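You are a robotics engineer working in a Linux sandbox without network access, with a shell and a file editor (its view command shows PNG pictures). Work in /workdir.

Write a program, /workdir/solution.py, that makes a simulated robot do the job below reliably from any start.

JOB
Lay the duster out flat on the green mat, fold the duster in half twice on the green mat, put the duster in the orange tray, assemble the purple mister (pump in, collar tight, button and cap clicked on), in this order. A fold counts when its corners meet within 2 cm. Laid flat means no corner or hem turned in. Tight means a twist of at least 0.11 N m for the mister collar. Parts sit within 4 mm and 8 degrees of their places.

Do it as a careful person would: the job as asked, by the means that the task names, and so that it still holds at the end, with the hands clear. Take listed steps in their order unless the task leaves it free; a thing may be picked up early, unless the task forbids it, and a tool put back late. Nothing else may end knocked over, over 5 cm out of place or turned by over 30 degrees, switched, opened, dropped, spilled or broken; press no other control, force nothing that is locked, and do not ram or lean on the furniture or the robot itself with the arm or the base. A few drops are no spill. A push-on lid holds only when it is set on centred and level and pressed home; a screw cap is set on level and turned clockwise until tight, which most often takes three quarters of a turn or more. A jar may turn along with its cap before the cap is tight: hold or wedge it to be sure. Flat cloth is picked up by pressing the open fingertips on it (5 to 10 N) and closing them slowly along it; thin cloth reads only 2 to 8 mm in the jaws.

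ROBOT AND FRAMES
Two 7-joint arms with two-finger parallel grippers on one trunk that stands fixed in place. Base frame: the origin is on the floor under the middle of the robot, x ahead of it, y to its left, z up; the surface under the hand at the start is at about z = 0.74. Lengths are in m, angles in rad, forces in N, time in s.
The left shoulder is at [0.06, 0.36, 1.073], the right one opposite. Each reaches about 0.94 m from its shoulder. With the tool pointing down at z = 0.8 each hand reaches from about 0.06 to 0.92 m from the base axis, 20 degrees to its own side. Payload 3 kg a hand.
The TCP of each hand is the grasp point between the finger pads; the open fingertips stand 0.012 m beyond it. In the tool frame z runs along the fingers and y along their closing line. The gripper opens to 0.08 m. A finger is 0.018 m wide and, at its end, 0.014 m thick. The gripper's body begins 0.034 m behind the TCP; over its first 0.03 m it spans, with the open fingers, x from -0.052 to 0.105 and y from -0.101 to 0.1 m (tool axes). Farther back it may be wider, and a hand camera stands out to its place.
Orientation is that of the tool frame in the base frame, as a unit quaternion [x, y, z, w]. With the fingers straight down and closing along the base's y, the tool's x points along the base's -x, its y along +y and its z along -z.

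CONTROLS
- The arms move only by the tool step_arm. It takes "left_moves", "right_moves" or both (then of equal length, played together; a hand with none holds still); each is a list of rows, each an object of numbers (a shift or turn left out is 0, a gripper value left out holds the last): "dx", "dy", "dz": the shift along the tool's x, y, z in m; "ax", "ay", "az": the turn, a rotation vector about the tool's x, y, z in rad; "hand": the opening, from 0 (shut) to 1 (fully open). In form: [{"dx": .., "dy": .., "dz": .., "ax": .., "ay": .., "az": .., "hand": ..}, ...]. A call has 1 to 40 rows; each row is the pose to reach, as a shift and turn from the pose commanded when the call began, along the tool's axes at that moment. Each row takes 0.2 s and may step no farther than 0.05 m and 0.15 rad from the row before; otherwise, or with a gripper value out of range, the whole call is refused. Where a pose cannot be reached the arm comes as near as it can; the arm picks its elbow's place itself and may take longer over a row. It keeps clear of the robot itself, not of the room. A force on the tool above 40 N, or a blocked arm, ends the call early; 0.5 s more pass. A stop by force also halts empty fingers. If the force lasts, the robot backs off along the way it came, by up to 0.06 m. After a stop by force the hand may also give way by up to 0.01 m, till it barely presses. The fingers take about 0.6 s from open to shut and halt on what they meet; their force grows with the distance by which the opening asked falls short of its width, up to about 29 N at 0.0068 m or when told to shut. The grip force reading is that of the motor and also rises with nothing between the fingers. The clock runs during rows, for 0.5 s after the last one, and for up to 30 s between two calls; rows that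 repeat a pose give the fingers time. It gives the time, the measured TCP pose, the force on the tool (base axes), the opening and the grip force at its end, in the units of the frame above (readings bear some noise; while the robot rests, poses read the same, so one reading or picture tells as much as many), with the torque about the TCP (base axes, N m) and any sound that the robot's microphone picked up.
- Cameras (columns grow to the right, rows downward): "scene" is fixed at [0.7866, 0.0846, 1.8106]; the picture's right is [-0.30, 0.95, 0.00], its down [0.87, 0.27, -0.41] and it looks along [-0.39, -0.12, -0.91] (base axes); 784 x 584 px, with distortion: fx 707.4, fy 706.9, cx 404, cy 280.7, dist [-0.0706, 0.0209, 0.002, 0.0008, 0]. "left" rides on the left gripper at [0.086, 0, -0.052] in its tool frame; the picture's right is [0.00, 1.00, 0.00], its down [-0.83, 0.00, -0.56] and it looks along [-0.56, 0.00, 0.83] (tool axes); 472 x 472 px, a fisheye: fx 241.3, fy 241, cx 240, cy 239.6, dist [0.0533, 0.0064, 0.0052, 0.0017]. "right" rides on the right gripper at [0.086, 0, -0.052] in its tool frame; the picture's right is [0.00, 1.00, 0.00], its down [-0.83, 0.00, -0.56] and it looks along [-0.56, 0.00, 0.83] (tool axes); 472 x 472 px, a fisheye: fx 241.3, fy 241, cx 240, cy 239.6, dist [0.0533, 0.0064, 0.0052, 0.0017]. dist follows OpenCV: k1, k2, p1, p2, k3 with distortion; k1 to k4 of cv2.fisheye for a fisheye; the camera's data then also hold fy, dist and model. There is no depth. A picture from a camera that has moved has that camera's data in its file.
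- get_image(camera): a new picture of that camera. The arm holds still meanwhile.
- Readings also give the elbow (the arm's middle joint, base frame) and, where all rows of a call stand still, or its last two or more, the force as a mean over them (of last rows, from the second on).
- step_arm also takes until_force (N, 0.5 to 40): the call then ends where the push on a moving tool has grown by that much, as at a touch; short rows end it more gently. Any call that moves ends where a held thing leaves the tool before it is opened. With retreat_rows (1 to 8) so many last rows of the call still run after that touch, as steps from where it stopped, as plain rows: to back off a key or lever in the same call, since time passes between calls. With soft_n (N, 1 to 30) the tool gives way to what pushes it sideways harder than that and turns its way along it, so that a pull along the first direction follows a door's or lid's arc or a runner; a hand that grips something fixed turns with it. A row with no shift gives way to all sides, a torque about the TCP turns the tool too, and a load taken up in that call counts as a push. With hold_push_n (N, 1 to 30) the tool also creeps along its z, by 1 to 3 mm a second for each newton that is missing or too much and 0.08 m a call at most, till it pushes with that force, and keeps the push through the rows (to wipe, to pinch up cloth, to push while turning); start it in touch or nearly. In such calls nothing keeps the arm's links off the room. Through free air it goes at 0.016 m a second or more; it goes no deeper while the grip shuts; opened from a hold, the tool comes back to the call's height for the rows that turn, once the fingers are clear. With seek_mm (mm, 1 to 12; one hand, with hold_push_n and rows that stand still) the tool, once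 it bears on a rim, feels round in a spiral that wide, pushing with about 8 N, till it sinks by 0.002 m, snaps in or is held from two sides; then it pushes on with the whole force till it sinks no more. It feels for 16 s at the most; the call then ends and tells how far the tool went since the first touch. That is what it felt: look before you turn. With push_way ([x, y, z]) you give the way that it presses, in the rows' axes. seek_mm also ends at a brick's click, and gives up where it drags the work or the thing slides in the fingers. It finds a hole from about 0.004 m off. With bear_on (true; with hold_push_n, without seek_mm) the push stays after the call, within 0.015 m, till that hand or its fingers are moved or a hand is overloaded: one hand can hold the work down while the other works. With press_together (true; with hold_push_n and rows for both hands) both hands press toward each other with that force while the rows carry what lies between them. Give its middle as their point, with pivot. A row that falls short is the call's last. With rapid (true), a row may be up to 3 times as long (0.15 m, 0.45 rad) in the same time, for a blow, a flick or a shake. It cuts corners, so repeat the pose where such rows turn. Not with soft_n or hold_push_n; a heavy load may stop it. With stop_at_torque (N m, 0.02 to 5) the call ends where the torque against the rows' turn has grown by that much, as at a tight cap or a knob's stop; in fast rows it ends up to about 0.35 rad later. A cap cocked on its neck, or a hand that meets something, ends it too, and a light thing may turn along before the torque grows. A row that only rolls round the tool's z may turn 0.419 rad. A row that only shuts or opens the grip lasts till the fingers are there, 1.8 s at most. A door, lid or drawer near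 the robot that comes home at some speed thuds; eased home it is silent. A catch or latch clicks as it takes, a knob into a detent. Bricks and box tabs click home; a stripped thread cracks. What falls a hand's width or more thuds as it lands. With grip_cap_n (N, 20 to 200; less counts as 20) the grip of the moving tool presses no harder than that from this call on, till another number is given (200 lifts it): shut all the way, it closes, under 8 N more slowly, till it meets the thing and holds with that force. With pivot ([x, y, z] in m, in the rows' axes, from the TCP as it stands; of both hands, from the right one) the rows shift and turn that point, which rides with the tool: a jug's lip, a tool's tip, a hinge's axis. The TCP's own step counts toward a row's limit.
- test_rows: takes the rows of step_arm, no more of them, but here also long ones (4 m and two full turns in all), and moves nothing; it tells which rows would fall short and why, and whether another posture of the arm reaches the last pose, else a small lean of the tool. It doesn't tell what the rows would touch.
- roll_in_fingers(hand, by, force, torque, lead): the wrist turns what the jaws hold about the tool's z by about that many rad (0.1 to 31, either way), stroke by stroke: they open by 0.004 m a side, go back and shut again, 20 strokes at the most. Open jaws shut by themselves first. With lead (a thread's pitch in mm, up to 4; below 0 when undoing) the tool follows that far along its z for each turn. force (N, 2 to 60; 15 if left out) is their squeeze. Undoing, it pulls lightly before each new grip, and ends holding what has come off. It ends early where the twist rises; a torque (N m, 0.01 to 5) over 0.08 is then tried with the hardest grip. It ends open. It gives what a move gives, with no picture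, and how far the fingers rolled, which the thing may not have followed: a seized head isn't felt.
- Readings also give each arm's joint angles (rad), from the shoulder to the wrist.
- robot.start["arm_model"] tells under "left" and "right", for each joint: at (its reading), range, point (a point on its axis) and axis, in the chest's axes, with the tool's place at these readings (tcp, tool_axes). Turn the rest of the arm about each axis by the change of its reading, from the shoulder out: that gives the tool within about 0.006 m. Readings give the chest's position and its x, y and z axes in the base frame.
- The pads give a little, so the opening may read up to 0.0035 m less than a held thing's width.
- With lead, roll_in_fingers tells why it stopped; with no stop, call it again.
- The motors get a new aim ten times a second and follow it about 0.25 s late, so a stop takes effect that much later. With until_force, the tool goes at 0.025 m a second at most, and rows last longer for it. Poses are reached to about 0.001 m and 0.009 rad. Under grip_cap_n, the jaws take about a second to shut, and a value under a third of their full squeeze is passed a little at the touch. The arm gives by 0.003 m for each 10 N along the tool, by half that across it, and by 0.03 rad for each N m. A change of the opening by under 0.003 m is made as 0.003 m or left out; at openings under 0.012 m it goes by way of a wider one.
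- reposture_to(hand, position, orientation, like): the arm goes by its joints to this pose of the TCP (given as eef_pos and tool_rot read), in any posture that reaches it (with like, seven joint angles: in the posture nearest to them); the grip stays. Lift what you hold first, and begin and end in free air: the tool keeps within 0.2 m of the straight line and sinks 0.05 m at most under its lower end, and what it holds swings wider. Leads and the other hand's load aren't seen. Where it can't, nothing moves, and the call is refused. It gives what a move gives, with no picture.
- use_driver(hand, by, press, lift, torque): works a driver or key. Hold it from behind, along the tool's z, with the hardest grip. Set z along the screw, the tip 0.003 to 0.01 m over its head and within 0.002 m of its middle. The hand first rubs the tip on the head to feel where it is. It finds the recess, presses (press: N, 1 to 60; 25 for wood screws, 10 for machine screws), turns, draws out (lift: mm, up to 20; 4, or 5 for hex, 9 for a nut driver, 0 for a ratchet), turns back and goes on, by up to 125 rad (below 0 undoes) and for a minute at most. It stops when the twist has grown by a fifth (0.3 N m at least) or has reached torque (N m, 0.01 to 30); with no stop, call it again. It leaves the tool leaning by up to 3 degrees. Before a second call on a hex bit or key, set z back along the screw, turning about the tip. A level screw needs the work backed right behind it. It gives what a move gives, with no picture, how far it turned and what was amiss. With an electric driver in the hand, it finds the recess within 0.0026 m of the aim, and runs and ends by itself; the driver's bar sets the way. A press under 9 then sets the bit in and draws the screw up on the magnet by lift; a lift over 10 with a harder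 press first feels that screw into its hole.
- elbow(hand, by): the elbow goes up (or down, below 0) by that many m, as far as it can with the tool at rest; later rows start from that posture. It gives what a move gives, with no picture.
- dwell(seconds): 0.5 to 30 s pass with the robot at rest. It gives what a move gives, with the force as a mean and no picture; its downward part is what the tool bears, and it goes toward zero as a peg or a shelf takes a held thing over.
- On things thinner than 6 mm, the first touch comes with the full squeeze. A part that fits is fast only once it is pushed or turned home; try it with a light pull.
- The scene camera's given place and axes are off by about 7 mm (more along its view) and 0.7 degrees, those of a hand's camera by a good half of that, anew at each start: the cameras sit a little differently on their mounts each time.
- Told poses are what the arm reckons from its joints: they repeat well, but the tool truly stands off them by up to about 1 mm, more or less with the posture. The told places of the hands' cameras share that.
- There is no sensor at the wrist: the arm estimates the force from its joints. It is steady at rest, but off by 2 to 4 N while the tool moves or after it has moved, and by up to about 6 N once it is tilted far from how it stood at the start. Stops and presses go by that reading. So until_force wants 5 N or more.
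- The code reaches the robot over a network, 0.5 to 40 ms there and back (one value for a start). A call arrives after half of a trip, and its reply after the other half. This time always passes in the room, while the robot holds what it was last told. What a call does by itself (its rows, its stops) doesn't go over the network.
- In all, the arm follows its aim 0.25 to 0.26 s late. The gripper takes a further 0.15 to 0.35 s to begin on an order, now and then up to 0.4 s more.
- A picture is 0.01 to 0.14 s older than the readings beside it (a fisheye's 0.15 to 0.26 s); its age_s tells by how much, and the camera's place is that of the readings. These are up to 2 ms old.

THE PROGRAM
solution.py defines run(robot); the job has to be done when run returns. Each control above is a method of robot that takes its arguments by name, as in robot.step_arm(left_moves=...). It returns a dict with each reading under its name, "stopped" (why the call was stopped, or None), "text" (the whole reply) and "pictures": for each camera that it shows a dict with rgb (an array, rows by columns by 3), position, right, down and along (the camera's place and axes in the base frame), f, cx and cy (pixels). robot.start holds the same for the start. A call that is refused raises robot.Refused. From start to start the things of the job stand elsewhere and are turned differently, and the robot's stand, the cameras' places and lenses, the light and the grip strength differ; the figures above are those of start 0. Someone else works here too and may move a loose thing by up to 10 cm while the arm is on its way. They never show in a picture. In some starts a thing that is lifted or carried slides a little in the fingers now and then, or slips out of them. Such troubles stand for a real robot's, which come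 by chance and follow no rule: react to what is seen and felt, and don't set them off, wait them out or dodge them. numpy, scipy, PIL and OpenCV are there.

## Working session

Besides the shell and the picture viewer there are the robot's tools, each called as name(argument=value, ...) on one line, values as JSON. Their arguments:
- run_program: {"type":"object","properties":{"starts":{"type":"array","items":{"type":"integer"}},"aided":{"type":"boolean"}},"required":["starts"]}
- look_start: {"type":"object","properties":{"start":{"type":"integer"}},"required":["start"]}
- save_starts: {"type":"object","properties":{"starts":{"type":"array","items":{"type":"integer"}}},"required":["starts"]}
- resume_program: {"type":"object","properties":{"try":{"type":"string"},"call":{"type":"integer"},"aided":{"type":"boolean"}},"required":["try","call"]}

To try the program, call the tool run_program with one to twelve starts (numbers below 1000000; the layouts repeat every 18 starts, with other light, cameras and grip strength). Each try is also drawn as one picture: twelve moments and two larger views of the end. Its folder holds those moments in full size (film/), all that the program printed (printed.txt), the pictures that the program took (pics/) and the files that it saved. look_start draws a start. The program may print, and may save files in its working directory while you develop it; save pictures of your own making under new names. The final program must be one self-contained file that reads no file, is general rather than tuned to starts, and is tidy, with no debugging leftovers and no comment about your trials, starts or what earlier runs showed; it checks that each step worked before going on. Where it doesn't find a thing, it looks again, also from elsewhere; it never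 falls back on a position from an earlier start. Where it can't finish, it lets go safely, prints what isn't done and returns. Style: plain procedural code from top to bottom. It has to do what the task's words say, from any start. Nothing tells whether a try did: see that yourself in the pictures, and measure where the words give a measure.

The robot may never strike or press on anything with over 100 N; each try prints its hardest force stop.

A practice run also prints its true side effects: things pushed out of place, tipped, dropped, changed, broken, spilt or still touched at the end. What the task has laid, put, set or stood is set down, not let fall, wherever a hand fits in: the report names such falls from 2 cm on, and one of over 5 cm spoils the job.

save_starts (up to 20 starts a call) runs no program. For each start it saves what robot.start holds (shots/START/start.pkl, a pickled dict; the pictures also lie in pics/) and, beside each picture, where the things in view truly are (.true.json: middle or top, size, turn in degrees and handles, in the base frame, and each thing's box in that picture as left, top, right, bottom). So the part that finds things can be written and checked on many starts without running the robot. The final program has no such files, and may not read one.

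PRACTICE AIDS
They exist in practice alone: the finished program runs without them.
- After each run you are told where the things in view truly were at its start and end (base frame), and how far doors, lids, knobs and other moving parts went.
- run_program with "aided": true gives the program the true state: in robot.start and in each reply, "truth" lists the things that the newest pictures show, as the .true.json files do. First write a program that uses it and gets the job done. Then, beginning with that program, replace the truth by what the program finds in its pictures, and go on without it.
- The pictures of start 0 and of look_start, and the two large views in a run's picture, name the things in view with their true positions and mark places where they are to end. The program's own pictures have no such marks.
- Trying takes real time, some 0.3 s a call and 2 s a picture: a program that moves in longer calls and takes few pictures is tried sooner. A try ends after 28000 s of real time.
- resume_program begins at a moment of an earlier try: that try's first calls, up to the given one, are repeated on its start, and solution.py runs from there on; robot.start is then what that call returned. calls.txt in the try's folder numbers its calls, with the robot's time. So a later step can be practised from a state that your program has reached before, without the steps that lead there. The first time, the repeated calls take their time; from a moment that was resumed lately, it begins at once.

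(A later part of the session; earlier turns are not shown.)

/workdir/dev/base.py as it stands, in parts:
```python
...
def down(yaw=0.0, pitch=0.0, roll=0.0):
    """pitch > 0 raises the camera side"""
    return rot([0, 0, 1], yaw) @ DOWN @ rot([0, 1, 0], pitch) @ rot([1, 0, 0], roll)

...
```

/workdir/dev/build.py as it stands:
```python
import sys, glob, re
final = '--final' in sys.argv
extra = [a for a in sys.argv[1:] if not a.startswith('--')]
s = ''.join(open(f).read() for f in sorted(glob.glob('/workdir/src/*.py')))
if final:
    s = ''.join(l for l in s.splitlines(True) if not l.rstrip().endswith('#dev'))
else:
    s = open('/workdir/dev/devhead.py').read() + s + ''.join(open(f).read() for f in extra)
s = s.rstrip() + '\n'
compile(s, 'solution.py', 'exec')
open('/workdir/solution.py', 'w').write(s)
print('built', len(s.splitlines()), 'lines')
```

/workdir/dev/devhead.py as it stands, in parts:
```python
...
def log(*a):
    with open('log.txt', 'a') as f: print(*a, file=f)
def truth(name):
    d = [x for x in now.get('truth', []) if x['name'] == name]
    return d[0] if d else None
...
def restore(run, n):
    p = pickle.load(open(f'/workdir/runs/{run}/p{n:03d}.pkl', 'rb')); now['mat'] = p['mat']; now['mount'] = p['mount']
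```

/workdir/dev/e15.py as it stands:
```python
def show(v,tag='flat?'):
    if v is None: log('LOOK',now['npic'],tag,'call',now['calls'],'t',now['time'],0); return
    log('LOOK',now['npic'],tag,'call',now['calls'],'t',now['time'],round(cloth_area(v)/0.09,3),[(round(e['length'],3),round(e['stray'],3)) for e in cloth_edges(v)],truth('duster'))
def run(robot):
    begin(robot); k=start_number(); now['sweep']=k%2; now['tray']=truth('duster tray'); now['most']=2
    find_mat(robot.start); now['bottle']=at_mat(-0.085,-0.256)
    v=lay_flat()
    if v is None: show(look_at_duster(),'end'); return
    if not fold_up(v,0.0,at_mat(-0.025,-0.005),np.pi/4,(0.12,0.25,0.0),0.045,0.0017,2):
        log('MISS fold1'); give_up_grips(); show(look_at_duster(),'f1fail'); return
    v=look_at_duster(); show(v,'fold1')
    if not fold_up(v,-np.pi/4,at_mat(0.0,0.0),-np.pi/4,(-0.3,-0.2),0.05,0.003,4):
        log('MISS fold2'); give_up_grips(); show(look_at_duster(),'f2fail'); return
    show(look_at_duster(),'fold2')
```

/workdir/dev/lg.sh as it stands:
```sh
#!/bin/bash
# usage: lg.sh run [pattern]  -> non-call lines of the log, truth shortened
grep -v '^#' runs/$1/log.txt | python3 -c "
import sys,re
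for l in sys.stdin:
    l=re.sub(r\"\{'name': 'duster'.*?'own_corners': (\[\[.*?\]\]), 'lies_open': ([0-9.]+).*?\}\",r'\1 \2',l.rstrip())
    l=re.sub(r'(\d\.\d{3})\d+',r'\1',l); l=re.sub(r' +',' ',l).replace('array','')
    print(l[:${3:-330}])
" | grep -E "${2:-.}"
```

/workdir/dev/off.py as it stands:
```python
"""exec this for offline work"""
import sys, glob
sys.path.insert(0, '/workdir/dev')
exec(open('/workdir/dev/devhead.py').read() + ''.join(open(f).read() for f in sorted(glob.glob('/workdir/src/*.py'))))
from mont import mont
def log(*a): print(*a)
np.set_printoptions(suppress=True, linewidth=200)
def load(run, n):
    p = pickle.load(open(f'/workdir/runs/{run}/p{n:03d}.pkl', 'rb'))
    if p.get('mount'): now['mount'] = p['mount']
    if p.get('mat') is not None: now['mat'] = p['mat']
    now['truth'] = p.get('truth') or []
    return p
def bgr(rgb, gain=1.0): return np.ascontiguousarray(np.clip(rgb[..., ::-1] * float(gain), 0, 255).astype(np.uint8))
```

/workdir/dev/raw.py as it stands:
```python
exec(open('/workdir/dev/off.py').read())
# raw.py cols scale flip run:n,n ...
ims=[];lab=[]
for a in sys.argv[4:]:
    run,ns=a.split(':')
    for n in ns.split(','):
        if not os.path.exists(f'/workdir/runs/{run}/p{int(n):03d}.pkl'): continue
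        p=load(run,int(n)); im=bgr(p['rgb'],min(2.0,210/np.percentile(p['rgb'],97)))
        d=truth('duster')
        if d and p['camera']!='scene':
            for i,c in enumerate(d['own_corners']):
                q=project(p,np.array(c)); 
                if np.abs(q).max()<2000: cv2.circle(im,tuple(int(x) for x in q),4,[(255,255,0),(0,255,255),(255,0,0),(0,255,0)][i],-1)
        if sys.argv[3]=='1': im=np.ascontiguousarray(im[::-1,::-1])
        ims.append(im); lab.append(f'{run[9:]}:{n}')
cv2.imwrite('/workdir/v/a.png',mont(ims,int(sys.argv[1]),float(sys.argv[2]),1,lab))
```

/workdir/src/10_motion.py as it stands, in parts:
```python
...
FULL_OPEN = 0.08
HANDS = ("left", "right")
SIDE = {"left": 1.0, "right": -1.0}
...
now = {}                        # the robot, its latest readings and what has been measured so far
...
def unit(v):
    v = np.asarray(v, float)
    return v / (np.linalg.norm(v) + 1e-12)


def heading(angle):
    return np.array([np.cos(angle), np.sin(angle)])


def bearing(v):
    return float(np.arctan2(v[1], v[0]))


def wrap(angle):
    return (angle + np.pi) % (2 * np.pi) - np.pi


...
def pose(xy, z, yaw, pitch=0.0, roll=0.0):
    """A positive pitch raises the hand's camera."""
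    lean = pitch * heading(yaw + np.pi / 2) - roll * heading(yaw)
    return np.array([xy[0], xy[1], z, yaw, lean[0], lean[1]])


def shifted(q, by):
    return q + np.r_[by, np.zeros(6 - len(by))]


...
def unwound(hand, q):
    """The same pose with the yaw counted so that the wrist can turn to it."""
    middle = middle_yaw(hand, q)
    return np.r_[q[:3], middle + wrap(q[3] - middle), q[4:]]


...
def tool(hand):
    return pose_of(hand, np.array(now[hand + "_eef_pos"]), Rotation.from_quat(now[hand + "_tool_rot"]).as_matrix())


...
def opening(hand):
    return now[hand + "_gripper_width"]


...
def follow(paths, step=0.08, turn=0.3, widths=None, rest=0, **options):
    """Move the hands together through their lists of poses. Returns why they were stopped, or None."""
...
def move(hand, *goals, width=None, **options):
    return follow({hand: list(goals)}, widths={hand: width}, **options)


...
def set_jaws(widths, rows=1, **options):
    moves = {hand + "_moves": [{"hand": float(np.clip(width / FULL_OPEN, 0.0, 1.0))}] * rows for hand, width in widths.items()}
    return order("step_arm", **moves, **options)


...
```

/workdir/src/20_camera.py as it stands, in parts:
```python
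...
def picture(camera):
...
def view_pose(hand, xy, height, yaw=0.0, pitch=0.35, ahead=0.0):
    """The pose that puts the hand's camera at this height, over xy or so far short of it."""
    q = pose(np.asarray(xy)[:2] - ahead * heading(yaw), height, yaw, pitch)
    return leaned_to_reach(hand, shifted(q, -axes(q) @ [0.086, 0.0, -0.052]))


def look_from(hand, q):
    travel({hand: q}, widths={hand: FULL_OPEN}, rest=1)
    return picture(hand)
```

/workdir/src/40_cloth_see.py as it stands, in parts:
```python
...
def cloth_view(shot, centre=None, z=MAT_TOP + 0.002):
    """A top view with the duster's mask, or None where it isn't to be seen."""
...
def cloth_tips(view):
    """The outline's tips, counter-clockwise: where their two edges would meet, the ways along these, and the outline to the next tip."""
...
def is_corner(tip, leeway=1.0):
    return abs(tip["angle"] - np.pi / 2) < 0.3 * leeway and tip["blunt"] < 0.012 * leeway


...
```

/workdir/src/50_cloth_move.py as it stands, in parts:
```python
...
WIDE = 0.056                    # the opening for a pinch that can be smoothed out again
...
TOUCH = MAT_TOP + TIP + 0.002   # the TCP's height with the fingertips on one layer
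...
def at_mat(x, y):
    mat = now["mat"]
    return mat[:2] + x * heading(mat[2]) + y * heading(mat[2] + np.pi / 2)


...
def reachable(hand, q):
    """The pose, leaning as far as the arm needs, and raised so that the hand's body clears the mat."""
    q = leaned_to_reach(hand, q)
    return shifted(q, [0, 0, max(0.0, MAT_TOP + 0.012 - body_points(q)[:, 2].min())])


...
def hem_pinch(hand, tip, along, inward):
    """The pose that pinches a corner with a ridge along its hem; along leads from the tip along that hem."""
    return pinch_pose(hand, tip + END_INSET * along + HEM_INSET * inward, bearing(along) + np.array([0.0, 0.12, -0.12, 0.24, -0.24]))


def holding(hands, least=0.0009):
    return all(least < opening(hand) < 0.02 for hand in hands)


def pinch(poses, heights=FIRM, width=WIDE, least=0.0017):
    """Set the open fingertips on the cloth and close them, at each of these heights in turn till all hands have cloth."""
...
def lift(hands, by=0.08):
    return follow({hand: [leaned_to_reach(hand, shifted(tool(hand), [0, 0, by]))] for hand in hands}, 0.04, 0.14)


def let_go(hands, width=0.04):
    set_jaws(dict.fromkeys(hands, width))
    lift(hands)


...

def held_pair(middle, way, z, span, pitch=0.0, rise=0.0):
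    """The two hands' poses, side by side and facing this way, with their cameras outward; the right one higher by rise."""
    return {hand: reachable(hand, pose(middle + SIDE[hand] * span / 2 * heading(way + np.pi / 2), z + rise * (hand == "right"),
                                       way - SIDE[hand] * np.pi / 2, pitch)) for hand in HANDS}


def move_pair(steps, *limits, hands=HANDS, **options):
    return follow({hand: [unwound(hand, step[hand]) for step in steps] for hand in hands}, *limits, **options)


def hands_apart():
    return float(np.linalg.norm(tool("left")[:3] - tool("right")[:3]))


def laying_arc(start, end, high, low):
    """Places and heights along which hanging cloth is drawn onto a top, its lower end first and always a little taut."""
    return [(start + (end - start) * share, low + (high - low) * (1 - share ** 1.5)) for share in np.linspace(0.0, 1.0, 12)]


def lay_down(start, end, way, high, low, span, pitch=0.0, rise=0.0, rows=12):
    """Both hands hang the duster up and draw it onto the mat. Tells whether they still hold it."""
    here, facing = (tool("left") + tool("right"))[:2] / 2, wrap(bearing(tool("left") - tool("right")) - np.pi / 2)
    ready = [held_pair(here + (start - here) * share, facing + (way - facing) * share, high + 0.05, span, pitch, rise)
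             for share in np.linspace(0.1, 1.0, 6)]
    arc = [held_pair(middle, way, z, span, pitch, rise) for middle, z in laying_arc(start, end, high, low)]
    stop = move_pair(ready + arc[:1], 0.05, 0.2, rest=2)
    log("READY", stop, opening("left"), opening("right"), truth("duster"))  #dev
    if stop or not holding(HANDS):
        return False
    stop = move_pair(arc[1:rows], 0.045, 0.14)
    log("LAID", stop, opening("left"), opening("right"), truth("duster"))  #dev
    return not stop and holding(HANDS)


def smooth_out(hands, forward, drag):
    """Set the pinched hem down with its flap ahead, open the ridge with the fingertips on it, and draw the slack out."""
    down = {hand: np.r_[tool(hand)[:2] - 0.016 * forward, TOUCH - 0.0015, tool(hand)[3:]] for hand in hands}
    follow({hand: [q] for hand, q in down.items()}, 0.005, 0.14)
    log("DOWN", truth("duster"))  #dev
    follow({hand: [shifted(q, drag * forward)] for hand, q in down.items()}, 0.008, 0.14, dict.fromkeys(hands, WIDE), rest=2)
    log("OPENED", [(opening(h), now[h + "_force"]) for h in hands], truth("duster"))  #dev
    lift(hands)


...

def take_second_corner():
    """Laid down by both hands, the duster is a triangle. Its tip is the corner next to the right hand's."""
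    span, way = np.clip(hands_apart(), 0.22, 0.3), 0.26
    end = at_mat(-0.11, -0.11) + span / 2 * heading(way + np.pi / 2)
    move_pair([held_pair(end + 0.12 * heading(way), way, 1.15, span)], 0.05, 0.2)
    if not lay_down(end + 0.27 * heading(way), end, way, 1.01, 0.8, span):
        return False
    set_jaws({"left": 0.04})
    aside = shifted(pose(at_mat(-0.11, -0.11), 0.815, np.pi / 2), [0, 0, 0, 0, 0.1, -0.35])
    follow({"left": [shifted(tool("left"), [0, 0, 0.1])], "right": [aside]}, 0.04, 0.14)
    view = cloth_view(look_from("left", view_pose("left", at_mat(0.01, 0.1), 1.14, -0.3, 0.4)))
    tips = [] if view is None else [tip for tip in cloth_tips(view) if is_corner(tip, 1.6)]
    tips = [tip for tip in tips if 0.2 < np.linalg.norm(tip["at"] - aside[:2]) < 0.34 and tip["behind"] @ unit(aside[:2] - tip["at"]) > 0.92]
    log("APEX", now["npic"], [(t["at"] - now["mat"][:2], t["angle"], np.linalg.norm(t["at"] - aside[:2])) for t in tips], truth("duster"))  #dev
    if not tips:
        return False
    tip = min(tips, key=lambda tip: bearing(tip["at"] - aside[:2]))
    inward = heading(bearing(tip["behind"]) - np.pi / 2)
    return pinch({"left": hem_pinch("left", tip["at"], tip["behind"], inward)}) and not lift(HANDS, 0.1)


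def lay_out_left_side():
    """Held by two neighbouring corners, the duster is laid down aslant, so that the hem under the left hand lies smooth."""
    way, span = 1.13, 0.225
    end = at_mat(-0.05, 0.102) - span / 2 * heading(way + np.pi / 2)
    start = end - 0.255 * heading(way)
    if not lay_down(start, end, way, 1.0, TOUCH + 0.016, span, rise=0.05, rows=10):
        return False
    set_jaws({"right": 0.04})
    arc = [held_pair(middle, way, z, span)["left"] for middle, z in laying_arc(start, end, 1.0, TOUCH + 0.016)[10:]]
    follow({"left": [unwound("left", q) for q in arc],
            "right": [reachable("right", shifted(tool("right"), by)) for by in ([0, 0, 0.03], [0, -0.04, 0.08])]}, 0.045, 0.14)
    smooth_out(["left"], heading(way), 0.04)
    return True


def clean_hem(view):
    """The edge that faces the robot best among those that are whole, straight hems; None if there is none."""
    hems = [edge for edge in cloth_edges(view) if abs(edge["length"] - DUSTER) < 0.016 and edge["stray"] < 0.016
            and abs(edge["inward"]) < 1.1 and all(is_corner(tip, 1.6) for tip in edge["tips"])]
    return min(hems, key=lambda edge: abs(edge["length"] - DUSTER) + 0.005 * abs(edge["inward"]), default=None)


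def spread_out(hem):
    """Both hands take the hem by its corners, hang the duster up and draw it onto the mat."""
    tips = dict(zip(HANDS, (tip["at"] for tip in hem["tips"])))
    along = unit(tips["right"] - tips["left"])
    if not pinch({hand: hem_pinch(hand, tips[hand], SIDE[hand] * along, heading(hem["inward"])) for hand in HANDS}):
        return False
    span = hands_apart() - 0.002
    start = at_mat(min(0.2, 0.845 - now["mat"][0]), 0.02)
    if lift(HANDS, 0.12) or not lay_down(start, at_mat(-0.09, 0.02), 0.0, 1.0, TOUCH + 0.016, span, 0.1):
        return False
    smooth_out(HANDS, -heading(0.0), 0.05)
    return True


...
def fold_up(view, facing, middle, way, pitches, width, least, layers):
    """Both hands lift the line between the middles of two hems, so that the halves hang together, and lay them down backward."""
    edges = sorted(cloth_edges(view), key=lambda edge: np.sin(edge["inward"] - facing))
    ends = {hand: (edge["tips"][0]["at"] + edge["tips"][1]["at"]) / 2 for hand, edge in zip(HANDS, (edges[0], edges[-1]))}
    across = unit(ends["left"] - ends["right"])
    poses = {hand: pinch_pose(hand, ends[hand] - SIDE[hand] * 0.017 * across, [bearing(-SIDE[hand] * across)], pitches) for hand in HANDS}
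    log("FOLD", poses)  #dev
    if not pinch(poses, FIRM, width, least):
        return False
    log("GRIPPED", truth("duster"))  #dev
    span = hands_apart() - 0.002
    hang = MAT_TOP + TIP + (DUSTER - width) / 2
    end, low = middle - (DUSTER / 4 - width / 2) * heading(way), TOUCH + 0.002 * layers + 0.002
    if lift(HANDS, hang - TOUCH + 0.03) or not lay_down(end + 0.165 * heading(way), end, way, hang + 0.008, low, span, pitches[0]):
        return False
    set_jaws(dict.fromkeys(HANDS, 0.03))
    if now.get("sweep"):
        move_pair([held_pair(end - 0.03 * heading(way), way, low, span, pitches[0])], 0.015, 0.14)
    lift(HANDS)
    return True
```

View /workdir/v/a.png

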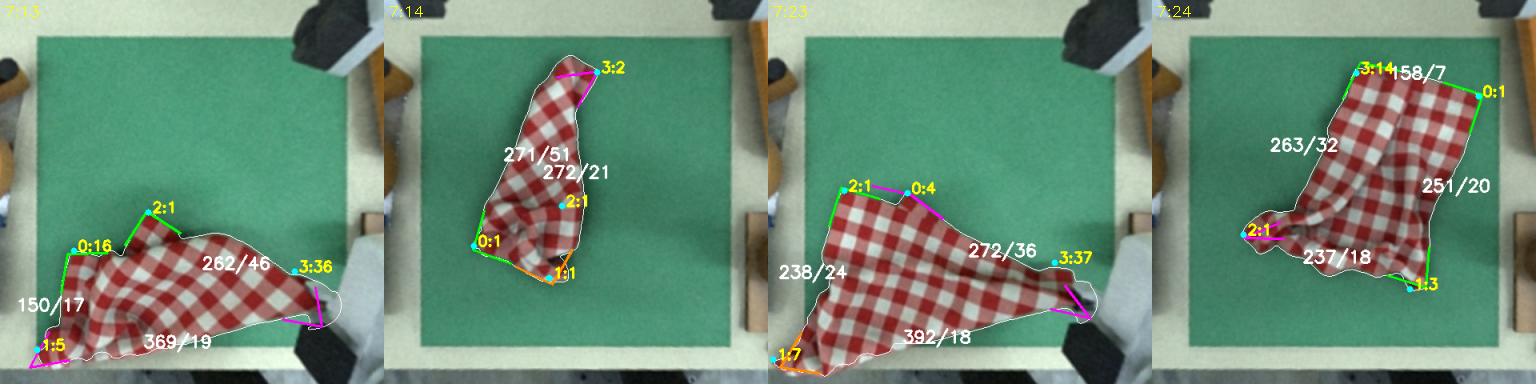

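```bash
cd /workdir && python3 - <<'EOF'
s=open('src/50_cloth_move.py').read()
a=s.index('def held_pair'); b=s.index('def move_pair')
s=s[:a]+'''def held_pair(middle, way, z, span, pitch=0.0):
    """The two hands' poses, side by side and facing this way, with their cameras outward."""
    return {hand: reachable(hand, pose(middle + SIDE[hand] * span / 2 * heading(way + np.pi / 2), z, way - SIDE[hand] * np.pi / 2, pitch))
            for hand in HANDS}


'''+s[b:]
a=s.index('def lay_down'); b=s.index('def smooth_out')
s=s[:a]+'''def lay_down(arc):
    """Both hands hang the duster up over the arc's beginning and follow the arc. Tells whether they still hold it."""
    here, there = {hand: tool(hand) for hand in HANDS}, {hand: unwound(hand, arc[0][hand]) for hand in HANDS}
    lines = [(poses["left"] - poses["right"])[:2] for poses in (here, there)]
    ready = []
    for share in np.linspace(0.1, 1.0, 6):
        between = {hand: here[hand] + share * (there[hand] - here[hand]) for hand in HANDS}
        middle = (between["left"] + between["right"])[:2] / 2
        half = heading(bearing(lines[0]) + share * wrap(bearing(lines[1]) - bearing(lines[0]))) * np.linalg.norm(lines, axis=1) @ [1 - share, share] / 2
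        ready.append({hand: reachable(hand, np.r_[middle + SIDE[hand] * half, there[hand][2] + 0.05, between[hand][3:]]) for hand in HANDS})
    stop = move_pair(ready + arc[:1], 0.05, 0.2, rest=2)
    log("READY", stop, opening("left"), opening("right"), truth("duster"))  #dev
    if now.get("peek"): picture("left"); picture("right")  #dev
    if stop or not holding(HANDS):
        return False
    stop = move_pair(arc[1:], 0.045, 0.14)
    log("LAID", stop, opening("left"), opening("right"), truth("duster"))  #dev
    if now.get("peek"): picture("left"); picture("right")  #dev
    return not stop and holding(HANDS)


def press_along(poses, step, widths=None):
    """Fingertips on cloth meet brief jolts; the move is taken up again after them."""
    for _ in range(4):
        if not follow({hand: [q] for hand, q in poses.items()}, step, 0.14, widths, rest=1):
            break


'''+s[b:]
s=s.replace('''    follow({hand: [q] for hand, q in down.items()}, 0.005, 0.14)
''','''    press_along(down, 0.005)
''')
s=s.replace('''    follow({hand: [shifted(q, drag * forward)] for hand, q in down.items()}, 0.008, 0.14, dict.fromkeys(hands, WIDE), rest=2)
''','''    press_along({hand: shifted(q, drag * forward) for hand, q in down.items()}, 0.008, dict.fromkeys(hands, WIDE))
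''')
s=s.replace('''half = heading(bearing(lines[0]) + share * wrap(bearing(lines[1]) - bearing(lines[0]))) * np.linalg.norm(lines, axis=1) @ [1 - share, share] / 2''',
'''span = np.linalg.norm(lines, axis=1) @ [1 - share, share]
        half = span / 2 * heading(bearing(lines[0]) + share * wrap(bearing(lines[1]) - bearing(lines[0])))''')
a=s.index('def take_second_corner'); b=s.index('def clean_hem')
s=s[:a]+'''def take_second_corner():
    """Laid down by both hands, the duster is a triangle. Its tip is the corner next to the right hand's."""
    taut, way = np.clip(hands_apart(), 0.22, 0.4), 0.12
    span = min(taut, 0.29)
    end = at_mat(-0.125, -0.115) + span / 2 * heading(way + np.pi / 2)
    move_pair([held_pair(end + 0.12 * heading(way), way, 1.15, taut)], 0.05, 0.2, rest=2)
    if not lay_down([held_pair(middle, way, z, span) for middle, z in laying_arc(end + 0.28 * heading(way), end, 1.01, 0.8)]):
        return False
    set_jaws({"left": 0.04})
    aside = shifted(pose(at_mat(-0.135, -0.125), 0.815, np.pi / 2), [0, 0, 0, 0, 0.1, -0.35])
    follow({"left": [shifted(tool("left"), [0.03, 0, 0.1])], "right": [aside]}, 0.04, 0.14)
    view = cloth_view(look_from("left", view_pose("left", at_mat(0.01, 0.1), 1.14, -0.3, 0.4)))
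    tips = [] if view is None else [tip for tip in cloth_tips(view) if is_corner(tip, 2.0)]
    tips = [tip for tip in tips if 0.17 < np.linalg.norm(tip["at"] - aside[:2]) < 0.32 and tip["behind"] @ unit(aside[:2] - tip["at"]) > 0.8]
    log("APEX", now["npic"], [(t["at"] - now["mat"][:2], t["angle"], np.linalg.norm(t["at"] - aside[:2])) for t in tips], truth("duster"))  #dev
    if not tips:
        return False
    tip = min(tips, key=lambda tip: bearing(tip["at"] - aside[:2]))
    inward = heading(bearing(tip["behind"]) - np.pi / 2)
    return pinch({"left": hem_pinch("left", tip["at"], tip["behind"], inward)}) and not lift(HANDS, 0.1)


def lay_out_left_side():
    """Held by two neighbouring corners, the duster is laid down aslant, so that the hem under the left hand lies smooth."""
    way, end = 1.0, at_mat(-0.029, 0.102)
    arc = []
    for place, z in laying_arc(end - 0.27 * heading(way), end, 1.0, TOUCH + 0.016):
        for facing in way - np.arange(0.0, 0.6, 0.02):
            right = reachable("right", pose(place + 0.252 * heading(facing - np.pi / 2), z + 0.05, facing + np.pi / 2))
            if np.linalg.norm(right[4:]) < 0.6:
                break
        arc.append({"left": pose(place, z, way - np.pi / 2), "right": right})
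    now["peek"] = 1  #dev
    if not lay_down(arc):
        return False
    now["peek"] = 0  #dev
    smooth_out(["left"], heading(way), 0.04)
    let_go(["right"], FULL_OPEN)
    return True


'''+s[b:]
s=s.replace('''    if lift(HANDS, 0.12) or not lay_down(start, at_mat(-0.09, 0.02), 0.0, 1.0, TOUCH + 0.016, span, 0.1):
''','''    arc = [held_pair(middle, 0.0, z, span, 0.1) for middle, z in laying_arc(start, at_mat(-0.09, 0.02), 1.0, TOUCH + 0.016)]
    if lift(HANDS, 0.12) or not lay_down(arc):
''')
s=s.replace('''    if lift(HANDS, hang - TOUCH + 0.03) or not lay_down(end + 0.165 * heading(way), end, way, hang + 0.008, low, span, pitches[0]):
''','''    arc = [held_pair(place, way, z, span, pitches[0]) for place, z in laying_arc(end + 0.165 * heading(way), end, hang + 0.008, low)]
    if lift(HANDS, hang - TOUCH + 0.03) or not lay_down(arc):
''')
open('src/50_cloth_move.py','w').write(s)
EOF
cat > dev/e16.py <<'EOF'
def stuck(robot):
    restore('019_start15',13); now['bottle']=at_mat(-0.085,-0.256)
    def rep(tag): picture('right'); log(tag,now['npic'],opening('right'),tool('right').round(3),truth('duster'))
    rep('S0')
    q=unwound('right',pose(at_mat(-0.04,0.0),1.0,1.2)); move('right',q,step=0.04,rest=1); rep('UP')
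    set_jaws({'right':0.08}); rep('OPEN')
    move('right',*[shifted(q,[0,0,d]) for d in (0.1,0.1,-0.04,-0.04,0.1,0.1,-0.04,-0.04,0.0)],step=0.145,rest=2); rep('SHAKE')
    set_jaws({'right':0.0}); set_jaws({'right':0.08}); rep('RESHUT')
    for a in (1.0,-1.0):
        move('right',pose(q[:2],1.0,q[3],a*0.9),rest=2); rep('PITCH')
        move('right',pose(q[:2],1.0,q[3],0,a*0.9),rest=2); rep('ROLL')
EOF
sed -i "s/^    find_mat(robot.start); now\['bottle'\]/    if now['time']>5: return stuck(robot)\n&/; s/now\['most'\]=2/now['most']=1/" dev/e15.py; cat dev/e16.py dev/e15.py > dev/x.py; python3 dev/build.py dev/x.py
```

```text
built 943 lines
```

resume_program(try="019_start15", call=71, aided=true)

```text
start 15: the program ran to its end; ended at 110 s after 18 calls; force stops 0; side effects: none; picture: runs/020_start15/film.png
truly, at the start (base frame, m): duster middle [0.579, -0.021, 0.759], its own corners [[0.546, -0.074, 0.744], [0.495, -0.019, 0.761], [0.651, 0.032, 0.744], [0.644, -0.108, 0.744]], 25% lying open; green mat top [0.575, 0.018, 0.743], turned 90.0 degrees; duster tray top [0.685, -0.3, 0.744], turned -90.0 degrees; mister pump middle [0.509, -0.385, 0.817], turned -90.0 degrees; mister collar middle [0.417, -0.22, 0.76], turned 165.0 degrees; spray button middle [0.57, -0.351, 0.748], turned 91.0 degrees; mister cap middle [0.388, -0.427, 0.755], turned -100.0 degrees; turmeric pot middle [0.425, -0.475, 0.767], turned 90.0 degrees; blue tape gun middle [0.569, 0.283, 0.769], turned 0.0 degrees; salt pot middle [0.505, -0.475, 0.767], turned 90.0 degrees; cardamom pot middle [0.425, -0.557, 0.767], turned 90.0 degrees; pepper pot middle [0.505, -0.557, 0.767], turned 90.0 degrees; mister bottle middle [0.49, -0.238, 0.81],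 turned -90.0 degrees; coriander pot middle [0.585, -0.475, 0.767], turned 90.0 degrees; mister board middle [0.475, -0.3, 0.786], turned -90.0 degrees; chilli pot middle [0.585, -0.557, 0.767], turned 90.0 degrees
truly, at the end (base frame, m): duster middle [0.532, 0.015, 0.769], its own corners [[0.53, -0.101, 0.75], [0.546, 0.074, 0.744], [0.463, 0.079, 0.744], [0.529, -0.007, 0.744]], 21% lying open; green mat top [0.575, 0.018, 0.743], turned 90.0 degrees; duster tray top [0.685, -0.3, 0.744], turned -90.0 degrees; mister pump middle [0.509, -0.385, 0.817], turned -90.0 degrees; mister collar middle [0.417, -0.22, 0.76], turned 165.0 degrees; spray button middle [0.57, -0.351, 0.748], turned 91.0 degrees; mister cap middle [0.388, -0.427, 0.755], turned -100.0 degrees; mister bottle middle [0.49, -0.238, 0.81], turned -90.0 degrees; brown carton back bottom flap middle [0.446, 0.47, 0.751], turned to 0.0 degrees (shut 90.0, open 0.0); brown carton right bottom flap middle [0.45, 0.44, 0.744], turned to -0.0 degrees (shut 90.0, open 0.0); brown carton back wall middle [0.535, 0.47, 0.751], turned to 178.0 degrees (shut 90.0, open 0.0); blue tape gun middle [0.569, 0.283, 0.769], turned 0.0 degrees; brown carton right wall middle [0.535, 0.44, 0.744], turned to 2.0 degrees (shut 90.0, open 0.0); brown carton front bottom flap middle [0.446, 0.62, 0.742], turned to 0.0 degrees (shut 90.0, open 0.0); brown carton left bottom flap middle [0.45, 0.65, 0.748], turned to 0.0 degrees (shut 90.0, open 0.0); brown carton back top flap middle [0.624, 0.47, 0.751], turned to 0.0 degrees (shut 90.0, open 0.0)
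truly, parts that move: brown carton back bottom flap turns from 90 (shut) to 0 (open) degrees: 0 at the start, 0 to 0 on the way, 0 at the end; brown carton right bottom flap turns from 90 (shut) to 0 (open) degrees: -0 at the start, -0 to -0 on the way, -0 at the end; brown carton back wall turns from 90 (shut) to 0 (open) degrees: 178 at the start, 178 to 178 on the way, 178 at the end; brown carton right wall turns from 90 (shut) to 0 (open) degrees: 2 at the start, 2 to 2 on the way, 2 at the end; brown carton front bottom flap turns from 90 (shut) to 0 (open) degrees: 0 at the start, 0 to 0 on the way, 0 at the end; brown carton left bottom flap turns from 90 (shut) to 0 (open) degrees: 0 at the start, 0 to 0 on the way, 0 at the end; brown carton back top flap turns from 90 (shut) to 0 (open) degrees: 0 at the start, 0 to 0 on the way, 0 at the end
```

```bash
cd /workdir && dev/lg.sh 020_start15 . 200; python3 dev/raw.py 4 0.7 0 020_start15:1,2,3,4
```

```text
S0 1 0.039 [ 0.515 0.018 0.86 1.201 0. -0. ] [[0.476, -0.005, 0.819], [0.634, 0.095, 0.75], [0.573, 0.088, 0.744], [0.652, 0.013, 0.744]] 0.2
UP 2 0.039 [5.350e-01 1.900e-02 1.000e+00 1.198e+00 1.000e-03 3.000e-03] [[0.499, -0.006, 0.96], [0.571, 0.1, 0.783], [0.571, 0.087, 0.745], [0.565, 0.011, 0.764]] 0.1
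OPEN 3 0.079 [ 0.535 0.019 1. 1.198 0. -0. ] [[0.482, 0.002, 0.959], [0.554, 0.097, 0.78], [0.569, 0.087, 0.744], [0.538, 0.006, 0.764]] 0.1
SHAKE 4 0.079 [ 0.534 0.018 1. 1.198 0. -0. ] [[0.475, -0.003, 0.968], [0.534, 0.081, 0.772], [0.468, 0.076, 0.744], [0.525, 0.002, 0.762]] 0.12
RESHUT 5 0.079 [ 0.534 0.018 1. 1.198 0. -0. ] [[0.53, -0.101, 0.75], [0.546, 0.074, 0.744], [0.463, 0.079, 0.744], [0.529, -0.007, 0.744]] 0.21
PITCH 6 0.079 [ 0.534 0.019 1. 1.206 -0.839 0.321] [[0.53, -0.101, 0.75], [0.546, 0.074, 0.744], [0.463, 0.079, 0.744], [0.529, -0.007, 0.744]] 0.21
ROLL 7 0.079 [ 0.535 0.018 1. 1.193 -0.331 -0.838] [[0.53, -0.101, 0.75], [0.546, 0.074, 0.744], [0.463, 0.079, 0.744], [0.529, -0.007, 0.744]] 0.21
PITCH 8 0.079 [ 0.535 0.018 1. 1.198 0.837 -0.327] [[0.53, -0.101, 0.75], [0.546, 0.074, 0.744], [0.463, 0.079, 0.744], [0.529, -0.007, 0.744]] 0.21
ROLL 9 0.079 [0.534 0.018 1. 1.204 0.32 0.842] [[0.53, -0.101, 0.75], [0.546, 0.074, 0.744], [0.463, 0.079, 0.744], [0.529, -0.007, 0.744]] 0.21
```

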